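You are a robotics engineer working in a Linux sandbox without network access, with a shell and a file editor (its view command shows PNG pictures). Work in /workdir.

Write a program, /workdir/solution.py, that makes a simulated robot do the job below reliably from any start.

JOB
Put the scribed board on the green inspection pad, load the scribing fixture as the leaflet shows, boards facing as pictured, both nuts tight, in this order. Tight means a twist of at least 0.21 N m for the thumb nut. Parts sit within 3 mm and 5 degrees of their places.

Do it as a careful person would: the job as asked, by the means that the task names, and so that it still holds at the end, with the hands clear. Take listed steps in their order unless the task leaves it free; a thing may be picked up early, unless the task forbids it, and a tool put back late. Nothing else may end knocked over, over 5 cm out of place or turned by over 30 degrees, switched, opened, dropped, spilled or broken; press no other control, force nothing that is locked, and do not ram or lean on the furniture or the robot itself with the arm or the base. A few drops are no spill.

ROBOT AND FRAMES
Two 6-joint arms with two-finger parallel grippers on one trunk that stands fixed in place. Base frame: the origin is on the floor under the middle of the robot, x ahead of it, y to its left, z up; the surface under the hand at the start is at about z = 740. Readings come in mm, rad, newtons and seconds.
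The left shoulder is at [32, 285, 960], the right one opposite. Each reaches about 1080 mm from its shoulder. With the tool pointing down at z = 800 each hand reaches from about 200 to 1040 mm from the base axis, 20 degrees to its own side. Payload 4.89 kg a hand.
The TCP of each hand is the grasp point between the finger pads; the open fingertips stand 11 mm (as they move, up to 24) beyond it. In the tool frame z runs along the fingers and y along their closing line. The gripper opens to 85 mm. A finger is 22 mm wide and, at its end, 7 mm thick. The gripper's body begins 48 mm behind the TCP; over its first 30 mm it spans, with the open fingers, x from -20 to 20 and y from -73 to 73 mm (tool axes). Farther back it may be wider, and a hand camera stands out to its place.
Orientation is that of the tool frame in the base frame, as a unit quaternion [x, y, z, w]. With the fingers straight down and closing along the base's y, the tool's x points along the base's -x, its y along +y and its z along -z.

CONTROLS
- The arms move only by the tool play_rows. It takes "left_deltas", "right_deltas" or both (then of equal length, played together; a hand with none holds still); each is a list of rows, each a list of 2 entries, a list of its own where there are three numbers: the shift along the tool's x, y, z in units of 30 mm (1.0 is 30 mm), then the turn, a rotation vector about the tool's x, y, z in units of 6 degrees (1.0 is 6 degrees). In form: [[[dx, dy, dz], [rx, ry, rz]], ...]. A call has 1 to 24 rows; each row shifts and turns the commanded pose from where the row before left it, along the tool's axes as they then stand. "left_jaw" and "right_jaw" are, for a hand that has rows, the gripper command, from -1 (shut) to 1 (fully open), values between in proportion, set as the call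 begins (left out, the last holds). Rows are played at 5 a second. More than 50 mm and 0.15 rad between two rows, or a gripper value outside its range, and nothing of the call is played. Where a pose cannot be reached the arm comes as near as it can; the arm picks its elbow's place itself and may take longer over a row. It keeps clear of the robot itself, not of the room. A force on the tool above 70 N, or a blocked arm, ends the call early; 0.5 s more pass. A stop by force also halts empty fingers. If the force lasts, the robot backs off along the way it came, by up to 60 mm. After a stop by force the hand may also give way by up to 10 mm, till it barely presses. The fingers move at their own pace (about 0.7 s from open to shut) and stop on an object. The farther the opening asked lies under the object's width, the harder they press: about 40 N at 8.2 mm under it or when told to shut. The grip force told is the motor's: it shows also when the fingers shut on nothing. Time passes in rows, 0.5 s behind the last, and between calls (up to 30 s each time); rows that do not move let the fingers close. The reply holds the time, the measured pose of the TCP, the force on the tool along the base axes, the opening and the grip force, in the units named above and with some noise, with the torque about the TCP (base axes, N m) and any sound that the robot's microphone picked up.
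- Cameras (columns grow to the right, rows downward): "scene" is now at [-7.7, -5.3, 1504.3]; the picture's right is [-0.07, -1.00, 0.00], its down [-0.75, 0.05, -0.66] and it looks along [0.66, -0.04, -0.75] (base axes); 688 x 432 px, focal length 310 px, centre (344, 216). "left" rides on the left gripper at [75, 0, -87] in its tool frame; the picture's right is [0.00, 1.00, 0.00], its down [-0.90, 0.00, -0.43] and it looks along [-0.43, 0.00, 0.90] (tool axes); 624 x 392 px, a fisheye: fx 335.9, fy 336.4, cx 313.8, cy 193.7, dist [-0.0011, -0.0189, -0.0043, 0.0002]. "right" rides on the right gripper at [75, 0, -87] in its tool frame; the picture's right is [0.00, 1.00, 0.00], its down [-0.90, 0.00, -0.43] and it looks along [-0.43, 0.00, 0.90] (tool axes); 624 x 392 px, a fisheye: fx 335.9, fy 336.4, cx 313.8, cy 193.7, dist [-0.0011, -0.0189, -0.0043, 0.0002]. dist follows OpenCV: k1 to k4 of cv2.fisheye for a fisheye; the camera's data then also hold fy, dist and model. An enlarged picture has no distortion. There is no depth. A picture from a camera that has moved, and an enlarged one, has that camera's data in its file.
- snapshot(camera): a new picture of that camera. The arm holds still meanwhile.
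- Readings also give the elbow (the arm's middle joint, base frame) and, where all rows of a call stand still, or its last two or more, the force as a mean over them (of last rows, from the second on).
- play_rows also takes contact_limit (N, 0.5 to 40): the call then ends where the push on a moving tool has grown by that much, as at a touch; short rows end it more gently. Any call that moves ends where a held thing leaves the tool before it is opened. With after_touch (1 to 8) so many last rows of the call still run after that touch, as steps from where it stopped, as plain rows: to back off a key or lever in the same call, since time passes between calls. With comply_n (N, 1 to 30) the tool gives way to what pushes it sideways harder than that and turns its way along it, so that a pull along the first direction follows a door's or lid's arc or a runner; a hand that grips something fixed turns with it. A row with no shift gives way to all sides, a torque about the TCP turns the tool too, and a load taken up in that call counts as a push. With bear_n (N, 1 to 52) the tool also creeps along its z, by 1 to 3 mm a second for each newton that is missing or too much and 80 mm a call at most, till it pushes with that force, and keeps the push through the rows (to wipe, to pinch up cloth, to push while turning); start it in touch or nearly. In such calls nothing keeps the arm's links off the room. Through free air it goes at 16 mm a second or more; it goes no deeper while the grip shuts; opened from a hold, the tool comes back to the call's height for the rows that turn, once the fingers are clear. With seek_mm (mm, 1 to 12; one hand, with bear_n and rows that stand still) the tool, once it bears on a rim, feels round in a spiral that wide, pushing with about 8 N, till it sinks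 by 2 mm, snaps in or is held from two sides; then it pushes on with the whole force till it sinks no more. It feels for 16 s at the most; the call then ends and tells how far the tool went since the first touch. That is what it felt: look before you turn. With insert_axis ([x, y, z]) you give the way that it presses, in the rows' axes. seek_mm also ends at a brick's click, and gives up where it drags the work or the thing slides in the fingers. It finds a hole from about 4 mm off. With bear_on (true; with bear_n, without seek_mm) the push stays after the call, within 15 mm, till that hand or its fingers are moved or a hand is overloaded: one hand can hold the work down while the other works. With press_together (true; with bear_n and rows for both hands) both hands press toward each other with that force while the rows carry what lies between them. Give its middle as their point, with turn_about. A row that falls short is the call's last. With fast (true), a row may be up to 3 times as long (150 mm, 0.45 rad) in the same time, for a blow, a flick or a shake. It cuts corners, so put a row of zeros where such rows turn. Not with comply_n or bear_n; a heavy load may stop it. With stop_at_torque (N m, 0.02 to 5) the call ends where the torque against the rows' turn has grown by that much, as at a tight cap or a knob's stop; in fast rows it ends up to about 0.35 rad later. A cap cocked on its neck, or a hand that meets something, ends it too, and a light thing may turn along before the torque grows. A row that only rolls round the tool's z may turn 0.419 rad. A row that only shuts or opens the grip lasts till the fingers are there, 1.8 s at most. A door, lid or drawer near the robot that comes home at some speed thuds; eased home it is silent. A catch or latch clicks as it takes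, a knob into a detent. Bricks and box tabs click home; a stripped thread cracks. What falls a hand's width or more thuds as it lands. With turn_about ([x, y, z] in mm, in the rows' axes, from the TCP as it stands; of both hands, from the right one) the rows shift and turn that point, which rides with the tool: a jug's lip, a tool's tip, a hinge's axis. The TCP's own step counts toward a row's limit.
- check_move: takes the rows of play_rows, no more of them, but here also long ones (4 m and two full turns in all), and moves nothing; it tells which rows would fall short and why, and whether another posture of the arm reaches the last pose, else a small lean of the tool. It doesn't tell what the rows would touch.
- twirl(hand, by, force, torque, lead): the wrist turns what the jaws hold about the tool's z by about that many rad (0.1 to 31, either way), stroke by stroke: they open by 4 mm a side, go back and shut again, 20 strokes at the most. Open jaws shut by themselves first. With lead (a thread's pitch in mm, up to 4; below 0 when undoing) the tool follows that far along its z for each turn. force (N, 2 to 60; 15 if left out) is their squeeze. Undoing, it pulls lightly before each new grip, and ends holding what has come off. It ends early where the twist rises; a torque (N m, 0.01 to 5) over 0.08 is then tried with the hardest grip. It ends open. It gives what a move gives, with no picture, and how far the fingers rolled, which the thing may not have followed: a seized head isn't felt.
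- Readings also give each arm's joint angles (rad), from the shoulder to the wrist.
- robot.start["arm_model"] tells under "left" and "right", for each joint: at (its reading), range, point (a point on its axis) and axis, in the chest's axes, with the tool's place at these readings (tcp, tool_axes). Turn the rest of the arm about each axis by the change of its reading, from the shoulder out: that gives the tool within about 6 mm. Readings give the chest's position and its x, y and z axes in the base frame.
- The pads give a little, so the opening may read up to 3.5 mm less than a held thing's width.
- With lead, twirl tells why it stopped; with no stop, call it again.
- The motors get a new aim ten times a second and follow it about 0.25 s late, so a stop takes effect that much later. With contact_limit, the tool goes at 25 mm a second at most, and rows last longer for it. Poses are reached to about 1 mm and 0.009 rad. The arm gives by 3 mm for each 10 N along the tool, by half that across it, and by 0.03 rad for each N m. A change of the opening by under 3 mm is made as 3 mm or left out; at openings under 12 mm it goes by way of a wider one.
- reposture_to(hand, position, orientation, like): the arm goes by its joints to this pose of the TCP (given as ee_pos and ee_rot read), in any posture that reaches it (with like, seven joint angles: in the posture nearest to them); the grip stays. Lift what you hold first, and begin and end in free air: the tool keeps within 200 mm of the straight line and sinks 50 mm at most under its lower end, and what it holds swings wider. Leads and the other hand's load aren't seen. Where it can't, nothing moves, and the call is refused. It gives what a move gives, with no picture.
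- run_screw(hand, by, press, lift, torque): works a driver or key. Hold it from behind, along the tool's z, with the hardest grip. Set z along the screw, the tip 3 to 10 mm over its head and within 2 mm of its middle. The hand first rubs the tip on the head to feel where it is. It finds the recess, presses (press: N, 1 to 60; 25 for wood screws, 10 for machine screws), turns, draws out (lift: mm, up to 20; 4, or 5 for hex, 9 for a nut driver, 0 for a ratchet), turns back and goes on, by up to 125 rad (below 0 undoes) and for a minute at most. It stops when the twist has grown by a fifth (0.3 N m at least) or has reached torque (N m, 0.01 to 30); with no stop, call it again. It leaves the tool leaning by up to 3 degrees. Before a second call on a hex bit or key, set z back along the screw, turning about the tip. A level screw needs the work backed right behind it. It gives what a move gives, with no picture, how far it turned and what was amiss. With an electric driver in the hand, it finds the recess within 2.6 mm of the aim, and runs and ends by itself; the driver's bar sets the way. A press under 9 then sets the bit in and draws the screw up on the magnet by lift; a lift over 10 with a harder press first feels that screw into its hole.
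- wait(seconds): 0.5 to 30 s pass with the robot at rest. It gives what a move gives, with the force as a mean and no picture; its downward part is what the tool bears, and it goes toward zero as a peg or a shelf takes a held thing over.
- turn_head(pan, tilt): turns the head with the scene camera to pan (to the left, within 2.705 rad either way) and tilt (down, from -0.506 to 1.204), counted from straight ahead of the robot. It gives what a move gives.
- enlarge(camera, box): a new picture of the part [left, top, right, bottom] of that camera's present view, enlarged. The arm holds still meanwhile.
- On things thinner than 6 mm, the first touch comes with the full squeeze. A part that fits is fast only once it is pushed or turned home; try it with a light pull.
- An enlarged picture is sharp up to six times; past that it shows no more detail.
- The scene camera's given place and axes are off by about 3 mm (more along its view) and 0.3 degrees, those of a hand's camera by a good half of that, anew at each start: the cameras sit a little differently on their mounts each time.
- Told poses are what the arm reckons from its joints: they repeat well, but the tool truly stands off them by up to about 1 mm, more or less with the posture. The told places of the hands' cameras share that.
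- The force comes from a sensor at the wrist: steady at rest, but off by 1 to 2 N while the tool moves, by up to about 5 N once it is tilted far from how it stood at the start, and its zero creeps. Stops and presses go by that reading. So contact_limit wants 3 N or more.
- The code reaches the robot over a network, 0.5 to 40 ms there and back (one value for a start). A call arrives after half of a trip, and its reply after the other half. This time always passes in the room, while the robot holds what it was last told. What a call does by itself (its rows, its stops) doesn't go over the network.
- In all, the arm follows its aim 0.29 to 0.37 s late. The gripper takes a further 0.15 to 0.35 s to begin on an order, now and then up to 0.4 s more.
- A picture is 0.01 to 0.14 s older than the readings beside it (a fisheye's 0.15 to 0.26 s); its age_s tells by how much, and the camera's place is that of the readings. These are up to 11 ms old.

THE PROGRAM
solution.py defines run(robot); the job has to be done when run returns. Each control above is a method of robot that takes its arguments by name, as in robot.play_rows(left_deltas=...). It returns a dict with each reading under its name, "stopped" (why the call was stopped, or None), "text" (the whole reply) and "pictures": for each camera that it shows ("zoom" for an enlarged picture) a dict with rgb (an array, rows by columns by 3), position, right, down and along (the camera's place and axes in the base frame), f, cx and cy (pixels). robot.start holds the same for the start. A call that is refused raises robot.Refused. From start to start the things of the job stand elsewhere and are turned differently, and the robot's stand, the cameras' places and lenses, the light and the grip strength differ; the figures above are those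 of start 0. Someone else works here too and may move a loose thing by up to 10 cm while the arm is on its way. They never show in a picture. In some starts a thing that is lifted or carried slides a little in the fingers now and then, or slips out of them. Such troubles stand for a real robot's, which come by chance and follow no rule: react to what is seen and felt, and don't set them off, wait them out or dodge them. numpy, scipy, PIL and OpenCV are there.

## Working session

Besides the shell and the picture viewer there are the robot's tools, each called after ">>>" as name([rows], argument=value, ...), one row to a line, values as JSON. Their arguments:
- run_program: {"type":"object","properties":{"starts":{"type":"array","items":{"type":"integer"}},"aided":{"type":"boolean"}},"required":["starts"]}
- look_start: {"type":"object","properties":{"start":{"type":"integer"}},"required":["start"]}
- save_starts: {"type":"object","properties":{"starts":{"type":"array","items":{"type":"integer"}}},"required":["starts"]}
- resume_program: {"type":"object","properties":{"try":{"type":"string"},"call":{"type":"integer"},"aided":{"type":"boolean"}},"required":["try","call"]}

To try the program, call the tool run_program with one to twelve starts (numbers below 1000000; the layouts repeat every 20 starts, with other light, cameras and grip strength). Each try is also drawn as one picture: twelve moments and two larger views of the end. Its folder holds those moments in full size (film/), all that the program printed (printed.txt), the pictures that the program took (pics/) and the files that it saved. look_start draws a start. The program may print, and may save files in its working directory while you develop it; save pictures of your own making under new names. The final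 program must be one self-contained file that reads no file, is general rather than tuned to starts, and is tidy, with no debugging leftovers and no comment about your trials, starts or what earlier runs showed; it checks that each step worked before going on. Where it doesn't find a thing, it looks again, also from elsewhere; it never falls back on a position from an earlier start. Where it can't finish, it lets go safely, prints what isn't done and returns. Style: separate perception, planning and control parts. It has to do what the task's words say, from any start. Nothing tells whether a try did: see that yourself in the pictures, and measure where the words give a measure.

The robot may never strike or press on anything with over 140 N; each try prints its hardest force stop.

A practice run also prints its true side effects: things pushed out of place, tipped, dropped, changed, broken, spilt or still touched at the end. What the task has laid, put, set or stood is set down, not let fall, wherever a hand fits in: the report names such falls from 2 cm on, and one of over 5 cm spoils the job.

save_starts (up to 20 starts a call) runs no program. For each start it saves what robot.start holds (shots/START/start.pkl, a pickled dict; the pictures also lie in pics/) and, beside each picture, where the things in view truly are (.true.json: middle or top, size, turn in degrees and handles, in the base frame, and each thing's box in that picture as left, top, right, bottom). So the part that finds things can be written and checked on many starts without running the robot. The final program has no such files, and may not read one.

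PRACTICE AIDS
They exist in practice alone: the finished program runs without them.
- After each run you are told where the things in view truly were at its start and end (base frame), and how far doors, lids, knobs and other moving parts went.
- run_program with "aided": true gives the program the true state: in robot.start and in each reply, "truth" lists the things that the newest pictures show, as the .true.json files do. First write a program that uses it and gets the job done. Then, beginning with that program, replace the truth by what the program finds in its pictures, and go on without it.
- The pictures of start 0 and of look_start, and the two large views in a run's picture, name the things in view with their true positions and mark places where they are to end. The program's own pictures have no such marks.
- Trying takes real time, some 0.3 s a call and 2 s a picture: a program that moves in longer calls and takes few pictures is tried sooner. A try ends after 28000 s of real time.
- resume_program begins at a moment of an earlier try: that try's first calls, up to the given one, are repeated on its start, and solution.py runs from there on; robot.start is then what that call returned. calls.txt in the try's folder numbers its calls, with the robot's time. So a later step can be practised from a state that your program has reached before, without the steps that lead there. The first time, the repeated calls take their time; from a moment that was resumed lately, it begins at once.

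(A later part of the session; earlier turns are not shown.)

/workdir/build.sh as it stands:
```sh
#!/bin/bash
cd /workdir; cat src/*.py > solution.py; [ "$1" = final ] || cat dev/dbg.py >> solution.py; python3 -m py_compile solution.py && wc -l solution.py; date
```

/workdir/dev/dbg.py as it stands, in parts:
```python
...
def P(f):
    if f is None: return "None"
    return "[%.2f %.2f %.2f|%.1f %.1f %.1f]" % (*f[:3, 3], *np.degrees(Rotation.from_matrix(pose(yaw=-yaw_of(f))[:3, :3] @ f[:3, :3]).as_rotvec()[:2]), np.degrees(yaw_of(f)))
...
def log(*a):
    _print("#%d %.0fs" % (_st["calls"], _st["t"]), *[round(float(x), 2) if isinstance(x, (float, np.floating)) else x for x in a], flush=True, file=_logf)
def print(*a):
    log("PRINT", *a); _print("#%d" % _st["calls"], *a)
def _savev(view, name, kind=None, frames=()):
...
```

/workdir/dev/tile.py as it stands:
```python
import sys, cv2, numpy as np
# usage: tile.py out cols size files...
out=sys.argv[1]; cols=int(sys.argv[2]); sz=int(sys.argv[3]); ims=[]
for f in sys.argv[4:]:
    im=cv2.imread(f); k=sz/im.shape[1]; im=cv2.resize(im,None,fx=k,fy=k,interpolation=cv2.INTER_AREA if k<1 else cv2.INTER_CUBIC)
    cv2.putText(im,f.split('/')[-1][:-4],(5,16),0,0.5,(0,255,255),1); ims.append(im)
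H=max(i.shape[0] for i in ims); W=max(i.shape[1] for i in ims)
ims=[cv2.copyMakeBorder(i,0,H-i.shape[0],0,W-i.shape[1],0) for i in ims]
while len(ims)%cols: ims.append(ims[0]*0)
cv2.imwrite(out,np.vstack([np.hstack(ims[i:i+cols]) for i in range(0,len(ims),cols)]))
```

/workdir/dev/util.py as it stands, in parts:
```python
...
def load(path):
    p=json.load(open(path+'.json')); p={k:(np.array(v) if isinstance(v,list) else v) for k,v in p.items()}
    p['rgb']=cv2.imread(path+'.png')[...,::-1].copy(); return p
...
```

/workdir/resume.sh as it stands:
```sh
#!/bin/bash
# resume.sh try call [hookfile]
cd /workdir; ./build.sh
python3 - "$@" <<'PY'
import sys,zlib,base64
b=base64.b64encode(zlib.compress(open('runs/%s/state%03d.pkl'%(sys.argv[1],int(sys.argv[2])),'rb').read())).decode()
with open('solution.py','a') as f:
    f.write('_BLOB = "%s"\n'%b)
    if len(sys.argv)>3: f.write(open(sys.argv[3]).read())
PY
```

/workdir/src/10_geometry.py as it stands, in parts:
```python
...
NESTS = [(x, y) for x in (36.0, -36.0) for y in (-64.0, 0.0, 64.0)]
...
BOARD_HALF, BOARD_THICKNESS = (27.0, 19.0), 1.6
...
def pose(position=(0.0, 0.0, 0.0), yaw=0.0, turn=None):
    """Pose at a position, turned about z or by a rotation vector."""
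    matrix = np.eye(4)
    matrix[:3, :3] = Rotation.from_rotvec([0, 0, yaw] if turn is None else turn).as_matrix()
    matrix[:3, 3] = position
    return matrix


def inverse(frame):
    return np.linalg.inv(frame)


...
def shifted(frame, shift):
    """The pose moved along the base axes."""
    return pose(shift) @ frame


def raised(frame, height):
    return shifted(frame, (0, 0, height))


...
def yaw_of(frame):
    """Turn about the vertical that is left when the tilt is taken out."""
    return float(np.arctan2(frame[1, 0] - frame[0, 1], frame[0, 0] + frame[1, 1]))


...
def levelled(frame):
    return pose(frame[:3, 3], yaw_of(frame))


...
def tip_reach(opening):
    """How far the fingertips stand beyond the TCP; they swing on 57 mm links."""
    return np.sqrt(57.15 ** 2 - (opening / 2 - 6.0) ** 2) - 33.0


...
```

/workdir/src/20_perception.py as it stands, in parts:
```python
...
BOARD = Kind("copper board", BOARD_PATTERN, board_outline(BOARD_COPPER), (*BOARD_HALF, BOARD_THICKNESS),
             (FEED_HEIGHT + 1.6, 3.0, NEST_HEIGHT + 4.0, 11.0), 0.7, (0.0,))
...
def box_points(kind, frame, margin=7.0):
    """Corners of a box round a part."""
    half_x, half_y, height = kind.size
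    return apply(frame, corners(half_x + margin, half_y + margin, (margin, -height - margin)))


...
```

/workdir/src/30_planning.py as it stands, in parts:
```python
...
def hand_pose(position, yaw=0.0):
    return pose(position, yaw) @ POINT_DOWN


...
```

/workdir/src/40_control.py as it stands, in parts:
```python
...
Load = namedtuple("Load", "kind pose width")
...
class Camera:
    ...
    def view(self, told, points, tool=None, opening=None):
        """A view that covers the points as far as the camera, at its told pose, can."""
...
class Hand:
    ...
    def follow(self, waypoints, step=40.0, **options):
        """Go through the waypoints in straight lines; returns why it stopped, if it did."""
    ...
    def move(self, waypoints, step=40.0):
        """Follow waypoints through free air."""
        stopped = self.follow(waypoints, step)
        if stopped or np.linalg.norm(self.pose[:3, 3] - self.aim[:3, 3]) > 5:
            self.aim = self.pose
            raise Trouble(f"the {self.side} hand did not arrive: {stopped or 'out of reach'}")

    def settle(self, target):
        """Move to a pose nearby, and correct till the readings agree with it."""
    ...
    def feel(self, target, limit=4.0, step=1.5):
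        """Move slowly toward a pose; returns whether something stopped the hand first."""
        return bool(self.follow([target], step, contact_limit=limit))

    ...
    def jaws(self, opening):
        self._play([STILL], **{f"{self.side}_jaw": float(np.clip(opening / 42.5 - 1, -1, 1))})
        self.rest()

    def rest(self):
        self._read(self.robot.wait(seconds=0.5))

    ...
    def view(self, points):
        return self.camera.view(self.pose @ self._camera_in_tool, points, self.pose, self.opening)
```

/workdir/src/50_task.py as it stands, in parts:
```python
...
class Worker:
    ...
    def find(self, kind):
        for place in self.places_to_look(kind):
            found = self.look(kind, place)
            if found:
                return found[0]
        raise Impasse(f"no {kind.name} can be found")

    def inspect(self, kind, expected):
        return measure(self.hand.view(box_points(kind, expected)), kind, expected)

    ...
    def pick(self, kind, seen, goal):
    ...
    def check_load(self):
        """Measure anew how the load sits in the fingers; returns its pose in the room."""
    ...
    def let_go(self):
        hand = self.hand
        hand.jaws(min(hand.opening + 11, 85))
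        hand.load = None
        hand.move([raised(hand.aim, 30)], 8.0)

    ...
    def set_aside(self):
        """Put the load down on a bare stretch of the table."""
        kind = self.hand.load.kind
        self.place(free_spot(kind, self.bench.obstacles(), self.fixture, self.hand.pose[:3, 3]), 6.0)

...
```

```bash
cd /workdir && cat > hooks/pinch.py <<'E'
def _HOOK(job):
    w = job.left; h = w.hand
    def step():
        goal = w.fixture @ pose((*NESTS[0], BOARD_THICKNESS))
        w.pick(BOARD, w.find(BOARD), goal)
        w.set_aside()
        part = job.bench.seen[BOARD.name][0]
        log("aside", P(part))
        for trial, (play, bear, lean, width, under) in enumerate(((6, 0, 0, 38, 0.7), (6, 8, 0, 38, 0.7), (6, 25, 0, 38, 1.5), (6, 0, 25, 38, 2), (6, 10, 25, 38, 2), (6, 25, 25, 38, 2), (6, 10, 45, 38, 2))):
            log("TRIAL", play, bear, lean, under)
            part = levelled(w.inspect(BOARD, part))
            h.jaws(width + play)
            yaw = 0
            a = np.radians(lean)
            t = part @ pose((0, 0, -1.6 + 11 * np.sin(a)), yaw) @ pose(turn=(0, a, 0)) @ hand_pose((0, 0, tip_reach(width + play)))
            h.settle(raised(t, 8))
            h.feel(raised(t, -4), limit=3.0, step=1.0); h.rest()
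            log("touch", h.pose[2, 3] - t[2, 3], h.force)
            if bear:
                h.follow([raised(h.pose, -bear * 0.25)], 1.0); h.rest()
                log("bear", h.pose[2, 3] - t[2, 3], h.force)
            h.jaws(width - under)
            log("closed", h.opening, h.grip_force, h.force, h.pose[2, 3] - t[2, 3])
            _savev(h.view(box_points(BOARD, part)), "pinch", BOARD, [])
            h.load = Load(BOARD, inverse(h.pose) @ part, width)
            h.aim = h.pose
            try:
                h.move([raised(h.aim, 25)], 4.5)
                log("lifted", h.opening, h.grip_force, h.force)
                w.check_load()
                h.move([shifted(h.aim, (0, 40, 0))], 20); h.move([shifted(h.aim, (0, -40, 0))], 20)
                p = w.check_load()
                h.feel(raised(h.aim, -27), step=1.5); h.rest()
                part = h.pose @ h.load.pose
            except Trouble as e:
                log("fail", e)
            w.let_go()
            h.move([hand_pose(part[:3, 3] + (0, 0, 60), yaw_of(part))])
    job.steps = [("x", step)]
E
./resume.sh 012_start3 90 hooks/pinch.py
```

```text
1536 solution.py
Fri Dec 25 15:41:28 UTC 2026
```

>>> resume_program(try="012_start3", call=90)

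```text
start 3: the program ran to its end; ended at 306 s after 153 calls; force stops 0; side effects: none; picture: runs/015_start3/film.png
truly, at the start (base frame, mm): scribed board middle [729.0, -20.0, 765.0], turned -90.0 degrees; green inspection pad top [615.0, -20.0, 742.0], turned 90.0 degrees; small copper board middle [694.0, 358.0, 759.0], turned -106.0 degrees; small copper board middle [674.0, 298.0, 759.0], turned 70.0 degrees; small copper board middle [653.0, 237.0, 759.0], turned -111.0 degrees; small copper board middle [626.0, 381.0, 759.0], turned 75.0 degrees; small copper board middle [605.0, 320.0, 759.0], turned -107.0 degrees; small copper board middle [585.0, 260.0, 759.0], turned 69.0 degrees; window mask middle [908.0, -387.0, 755.0], turned 109.0 degrees; locating pin middle [550.0, -146.0, 766.0], turned 104.0 degrees; locating pin middle [561.0, -190.0, 766.0], turned 104.0 degrees; thumb nut middle [652.0, -395.0, 747.0], turned 85.0 degrees; thumb nut middle [550.0, -353.0, 747.0], turned -126.0 degrees; feed plate middle [640.0, 309.0, 749.0], turned -108.0 degrees; pin holder middle [568.0, -216.0, 748.0], turned -76.0 degrees; leaflet middle [971.0, 100.0, 873.0], turned -85.0 degrees
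truly, at the end (base frame, mm): scribed board middle [613.0, -20.0, 743.0], turned -90.0 degrees; green inspection pad top [615.0, -20.0, 742.0], turned 90.0 degrees; small copper board middle [694.0, 358.0, 759.0], turned -106.0 degrees; small copper board middle [674.0, 298.0, 759.0], turned 70.0 degrees; small copper board middle [653.0, 237.0, 759.0], turned -111.0 degrees; small copper board middle [626.0, 381.0, 759.0], turned 75.0 degrees; small copper board middle [500.0, 338.0, 741.0], turned -90.0 degrees; small copper board middle [585.0, 260.0, 759.0], turned 69.0 degrees; window mask middle [908.0, -387.0, 755.0], turned 109.0 degrees; locating pin middle [550.0, -146.0, 766.0], turned 104.0 degrees; locating pin middle [561.0, -190.0, 766.0], turned 104.0 degrees; thumb nut middle [652.0, -395.0, 747.0], turned 85.0 degrees; thumb nut middle [550.0, -353.0, 747.0], turned -126.0 degrees; feed plate middle [640.0, 309.0, 749.0], turned -108.0 degrees; pin holder middle [568.0, -216.0, 748.0], turned -76.0 degrees
```

```bash
cd /workdir && cut -c1-200 runs/015_start3/log.txt | tail -n +11 | grep -v feel; python3 dev/tile.py out/t.jpg 4 400 runs/015_start3/*pinch.jpg
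```

```text
#115 148s TRIAL 6 0 0 0.7
#116 148s measure board [500.10 339.26 742.05|0.1 0.2 -0.2] rel [-0.12 -0.17 -3.90|-0.2 0.2 -0.2] [1.0] tool [0.29 -1.37 -51.24|-1.4 0.5 -0.0] open 48.6
#122 156s touch -0.11 [-0.5  0.3  0.9]
#124 158s closed 38.4 1.5 [-0.6 -1.8  2.5] 0.39
#126 160s lifted 38.0 0.2 [-0.7 -0.1 -0.4]
#126 160s fail the copper board is not held as it should be
#130 165s TRIAL 6 8 0 0.7
#131 165s measure board [500.07 339.35 742.11|0.1 0.1 -0.1] rel [-0.03 0.09 0.07|0.1 0.1 0.1] [1.0] tool [-0.37 -0.21 -59.19|-0.3 0.4 0.1] open 48.6
#136 173s touch -0.38 [-0.1  0.2  1. ]
#138 175s bear -0.58 [-1.1  0.5  6.4]
#140 177s closed 34.6 1.4 [-1.7 -0.1 11.5] 1.62
#142 179s lifted 36.9 0.0 [-0.5 -0.1 -0.4]
#142 179s fail the copper board is not held as it should be
#146 184s TRIAL 6 25 0 1.5
#147 184s measure board [500.08 339.65 742.06|0.1 0.1 -0.1] rel [0.02 0.31 -0.05|0.1 0.1 -0.0] [1.0] tool [0.97 0.46 -56.24|0.1 0.2 0.1] open 47.9
#155 195s touch -0.33 [-0.5  0.4  0. ]
#157 198s bear -0.53 [-4.6  0.5 16.4]
#159 201s closed 36.1 6.0 [-3.7 -0.2 19.3] 0.57
#161 202s STOP stopped in row 5 (left hand): the held thing left the tool; the commanded pose is now the measured one [500.6, 339.8, 774.9] [471.9, -430.8, 1040.2]
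#161 202s fail the left hand did not arrive: stopped in row 5 (left hand): the held thing left the tool; the commanded pose is now the measured one
#165 206s TRIAL 6 0 25 2
#166 206s measure board [500.39 339.57 741.78|0.0 0.2 -0.1] rel [0.31 -0.08 -0.28|0.0 0.2 0.0] [1.0] tool [-0.20 -0.25 -59.82|-0.1 0.2 0.2] open 48.6
#171 214s touch -0.14 [-0.4 -0.2 -0.2]
#173 216s closed 37.6 41.1 [-0.7 -0.1  2.4] 0.56
#175 219s lifted 37.6 41.2 [-0.5 -0.3 -1.3]
#176 219s measure board [500.37 339.60 765.56|0.0 0.1 0.1] rel [0.47 0.13 -0.22|0.0 0.1 0.2] [1.0] tool [1.75 -0.16 -25.28|-0.2 -25.0 0.3] open 37.6
#179 221s measure board [500.24 339.49 765.78|0.0 0.1 0.1] rel [0.07 -0.22 0.12|-0.0 0.1 0.0] [1.0] tool [1.76 -0.38 -25.14|-0.2 -24.9 0.3] open 37.6
#185 232s TRIAL 6 10 25 2
#186 232s measure board [499.15 339.63 741.77|0.0 0.2 0.1] rel [-0.50 0.14 -0.22|0.0 0.1 -0.0] [1.0] tool [-0.13 0.03 -60.23|0.0 0.1 0.1] open 49.0
#192 240s touch -0.23 [ 0.2 -0.1 -0.5]
#194 243s bear -0.33 [-2.5 -0.1  8.9]
#196 245s closed 46.4 0.4 [-0.1 -0.2  5.4] -0.83
#198 247s STOP stopped in row 7 (left hand): the held thing left the tool; the commanded pose is now the measured one [509.0, 339.2, 787.0] [472.1, -430.8, 1040.1]
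#198 247s fail the left hand did not arrive: stopped in row 7 (left hand): the held thing left the tool; the commanded pose is now the measured one
#202 253s TRIAL 6 25 25 2
#203 253s measure board [500.36 339.00 741.71|0.0 0.2 -0.1] rel [1.21 -0.63 -0.06|0.0 0.2 -0.2] [1.0] tool [1.70 -0.88 -60.09|0.1 -0.1 -0.1] open 49.0
#209 261s touch -0.07 [-0.4 -0.2 -0.1]
#211 264s bear -0.27 [-5.2  0.  18.2]
#213 266s closed 38.0 20.0 [-3.2 -0.5 20.6] 0.53
#215 268s fail the left hand did not arrive: out of reach
#219 274s TRIAL 6 10 45 2
#220 274s measure board [499.89 338.28 741.88|0.0 0.2 -0.4] rel [-0.47 -0.72 0.18|0.0 0.2 -0.3] [1.0] tool [-1.76 -1.00 -59.51|0.1 0.5 -0.4] open 49.0
#225 282s touch -0.22 [ 0.4  0.2 -0.5]
#227 284s bear -0.32 [-0.3  0.7  5.5]
#229 287s closed 38.0 33.4 [-1.2  0.1  9.7] 0.48
#231 289s lifted 38.0 41.4 [-0.1 -0.4 -1.6]
#232 289s measure board [500.15 337.97 762.88|0.0 0.2 -0.4] rel [0.66 -0.29 -0.33|0.0 0.4 -0.1] [1.0] tool [4.44 -0.37 -27.17|-0.3 -44.2 0.3] open 38.0
#235 292s measure board [500.47 337.91 762.35|-0.0 0.3 -0.4] rel [0.01 0.04 -0.34|-0.1 0.1 0.0] [1.0] tool [4.68 -0.33 -27.40|-0.3 -44.1 0.3] open 38.0
```

```bash
cd /workdir && python3 -c "
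import pickle,numpy as np
np.set_printoptions(precision=3,suppress=True,linewidth=200)
s=pickle.load(open('shots/0/start.pkl','rb'))
for side in ('left','right'):
    m=s['arm_model'][side]
    for k,v in m.items(): print(side,k,np.array(v).tolist())
print(s['chest position'])
"; cat dev/slides.py; python3 dev/slides.py 01 | cut -c1-250 | head -60
```

```text
left at [0.2063, 0.06021, 0.0, 1.73695, 1.79647, 1.57167, 0.20612]
left range [[-2.96706, 2.96706], [-1.65806, 1.95477], [0.0, 0.0], [0.03491, 2.86234], [-1.15192, 4.76475], [-2.96706, 2.96706], [-3.05433, 3.05433]]
left point [[60.0, 420.0, 0.0], [31.7, 284.9, 0.0], [31.7, 284.9, 0.0], [83.6, 407.9, 424.2], [457.5, 329.7, 336.2], [431.5, 205.3, 336.2], [529.3, 185.0, 236.2]]
left axis [[0.0, 0.0, -1.0], [0.2049, 0.9788, 0.0], [0.0, 0.0, 0.0], [0.2049, 0.9788, 0.0], [-0.2049, -0.9788, 0.0], [0.9788, -0.2049, -0.0007], [0.0005, -0.001, 1.0]]
left slides [False, False, False, False, False, False, False]
left tcp [529.2, 185.1, 94.1]
left tool_axes [[-1.0, 0.0001, 0.0005], [0.0001, 1.0, 0.001], [-0.0005, 0.001, -1.0]]
right at [0.11275, 0.08884, 0.0, 1.73887, 1.82753, 1.5708, 0.11257]
right range [[-2.96706, 2.96706], [-1.65806, 1.95477], [0.0, 0.0], [0.03491, 2.86234], [-1.15192, 4.76475], [-2.96706, 2.96706], [-3.05433, 3.05433]]
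right point [[60.0, -420.0, 0.0], [44.5, -282.9, 0.0], [44.5, -282.9, 0.0], [96.7, -408.8, 423.3], [473.4, -366.2, 323.7], [459.1, -240.0, 323.7], [558.5, -228.7, 223.7]]
right axis [[0.0, 0.0, 1.0], [-0.1124, 0.9937, 0.0], [0.0, 0.0, 0.0], [-0.1124, 0.9937, 0.0], [0.1124, -0.9937, 0.0], [-0.9937, -0.1124, 0.0003], [-0.0003, 0.0, -1.0]]
right slides [False, False, False, False, False, False, False]
right tcp [558.4, -228.7, 81.6]
right tool_axes [[-1.0, -0.0001, 0.0003], [-0.0001, 1.0, 0.0], [-0.0003, 0.0, -1.0]]
[-0.0, -0.0, 959.9]
import sys,re,glob
for d in sorted(glob.glob('/workdir/runs/%s*'%sys.argv[1])):
    try: L=open(d+'/log.txt').read().split('\n')
    except: continue
    for l in L:
        m=re.search(r'measure (\w+) \[.*?\] rel \[(.*?)\|(.*?)\] (\[.*?\]) tool \[(.*?)\] open (.*)',l)
        if m:
            p=[abs(float(x)) for x in m[2].split()]; r=[abs(float(x)) for x in m[3].split()]
            w={'board':38,'pin':10,'nut':27.3,'mask':14}.get(m[1],0)
            if abs(float(m[6])-w)<3 and (max(p)>1.3 or max(r)>1.8): print(d.split('/')[-1],l[:170])
011_start2 #126 172s measure board [577.82 324.14 784.00|0.7 0.6 -33.4] rel [0.00 0.31 0.54|0.6 0.1 -2.0] [1.0] tool [-0.32 0.01 -16.80|0.8 0.7 -1.7] open 37.9
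012_start1 #137 176s measure board [750.68 30.40 777.58|-0.2 -0.4 0.3] rel [-0.22 0.12 -2.31|-0.2 -0.4 0.1] [0.97] tool [-0.13 0.39 -18.92|-0.8 0.0 -179.9] open 38.1
012_start1 #253 322s measure board [675.34 237.62 775.68|0.4 0.8 -5.6] rel [0.57 0.67 -1.77|0.4 0.6 -0.0] [1.0] tool [0.91 0.12 -19.72|0.2 0.6 0.0] open 38.1
012_start1 #289 370s measure pin [664.11 142.83 798.30|-0.8 -2.9 0.0] rel [0.14 -0.08 0.05|-0.5 -3.0 -0.0] [0.0, 0.86] tool [0.48 0.52 -4.20|-0.9 -2.5 0.0] open 10.1
012_start1 #319 410s measure pin [768.03 -83.24 797.86|-0.9 -3.0 0.0] rel [-0.05 0.06 -0.29|-0.9 -3.2 -0.0] [0.36, 0.82] tool [0.12 0.83 -4.45|-1.2 -2.9 0.0] open 10.1
012_start3 #284 379s measure pin [714.70 92.86 795.13|-0.0 -2.6 -0.0] rel [1.70 0.13 -2.46|-0.1 -2.7 0.0] [0.58, 0.73] tool [1.95 -0.57 -8.48|0.5 -2.3 0.1] open 9.9
012_start3 #308 409s measure pin [817.57 -132.48 820.52|0.6 -4.7 -0.0] rel [1.18 0.04 -1.11|0.3 -4.6 -0.0] [0.47, 0.76] tool [-0.11 -0.43 -4.58|0.1 -3.7 -0.0] open 9.9
012_start3 #313 417s measure pin [818.03 -133.40 796.00|1.2 -1.7 -0.0] rel [0.82 -0.29 -1.54|1.1 -1.5 0.0] [0.54, 0.93] tool [0.80 -0.72 -6.06|1.1 -5.2 0.0] open 9.9
012_start4 #320 427s measure pin [714.46 93.21 798.08|0.3 -3.4 -0.1] rel [0.39 -0.02 -0.68|0.2 -3.3 -0.0] [0.47, 0.88] tool [0.90 -0.40 -5.03|0.2 -2.7 -0.1] open 10.0
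012_start4 #351 466s measure pin [713.77 90.13 824.40|-2.3 9.2 -0.5] rel [1.01 -0.07 0.95|-1.5 9.0 -0.0] [0.29, 0.91] tool [0.97 -0.38 -3.31|-0.9 9.2 0.0] open 10.0
014_start3 #109 140s measure board [605.92 319.02 778.48|-0.6 0.7 -17.4] rel [1.39 -0.97 0.79|-0.7 0.1 0.1] [1.0] tool [0.67 -0.36 -15.72|-0.5 1.0 -0.1] open 38.0
```

```bash
cd /workdir && ls runs/012_start2 | grep "r[01]_board.jpg" | tail -12; cp runs/012_start3/d214_r0_board.jpg out/feed.jpg; cat dev/util.py | head -50
```

```text
d324_r0_board.jpg
d324_r1_board.jpg
d328_r0_board.jpg
d328_r1_board.jpg
d332_r0_board.jpg
d332_r1_board.jpg
d336_r0_board.jpg
d336_r1_board.jpg
d340_r0_board.jpg
d340_r1_board.jpg
d344_r0_board.jpg
d344_r1_board.jpg
import numpy as np, cv2, json, pickle
from scipy.spatial.transform import Rotation as Rot
np.set_printoptions(precision=2, suppress=True, linewidth=200)
def load(path):
    p=json.load(open(path+'.json')); p={k:(np.array(v) if isinstance(v,list) else v) for k,v in p.items()}
    p['rgb']=cv2.imread(path+'.png')[...,::-1].copy(); return p
def proj(p,X):
    d=np.asarray(X,float)-p['position']; x=d@p['right']; y=d@p['down']; z=d@p['along']
    if p.get('model')=='fisheye':
        r=np.hypot(x,y); th=np.arctan2(r,z); k=p['dist']; td=th*(1+k[0]*th**2+k[1]*th**4+k[2]*th**6+k[3]*th**8)/np.maximum(r,1e-9)
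        return np.stack([p['cx']+p['f']*x*td,p['cy']+p['fy']*y*td],-1)
    return np.stack([p['cx']+p['f']*x/z,p['cy']+p['f']*y/z],-1)
def ray(p,uv):
    uv=np.asarray(uv,float); return p['along']+((uv[...,0]-p['cx'])/p['f'])[...,None]*p['right']+((uv[...,1]-p['cy'])/p['f'])[...,None]*p['down']
def hit(p,uv,z):
    r=ray(p,uv); return p['position']+r*((z-p['position'][2])/r[...,2])[...,None]
def tri(obs):
    A=np.zeros((3,3)); b=np.zeros(3)
    for p,uv in obs:
        r=ray(p,uv); r/=np.linalg.norm(r); M=np.eye(3)-np.outer(r,r); A+=M; b+=M@p['position']
    return np.linalg.solve(A,b)
def ortho(p,c,z,half,res=0.25,yaw=0,grid=10):
    a=np.arange(-half[0],half[0],res); b=np.arange(-half[1],half[1],res)
    A,B=np.meshgrid(-a,-b,indexing='ij'); cs,sn=np.cos(np.radians(yaw)),np.sin(np.radians(yaw))
    X=np.stack([c[0]+A*cs-B*sn,c[1]+A*sn+B*cs,A*0+z],-1); uv=proj(p,X).astype(np.float32)
    im=cv2.remap(p['rgb'],uv[...,0],uv[...,1],cv2.INTER_CUBIC)
    if grid:
        o=im.copy()
        for g in range(-int(half[0]//grid)*grid,int(half[0])+1,grid):
            r=int(round((half[0]-g)/res)); cv2.line(o,(0,r),(im.shape[1],r),(0,255,255),1); cv2.putText(im,str(g),(2,r-2),0,0.35,(255,255,0),1)
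        for g in range(-int(half[1]//grid)*grid,int(half[1])+1,grid):
            r=int(round((half[1]-g)/res)); cv2.line(o,(r,0),(r,im.shape[0]),(0,255,255),1); cv2.putText(im,str(g),(r+2,10),0,0.35,(255,255,0),1)
        im=cv2.addWeighted(im,0.8,o,0.2,0)
    return im
def save(n,im): cv2.imwrite(n,np.ascontiguousarray(im[...,::-1]))
```

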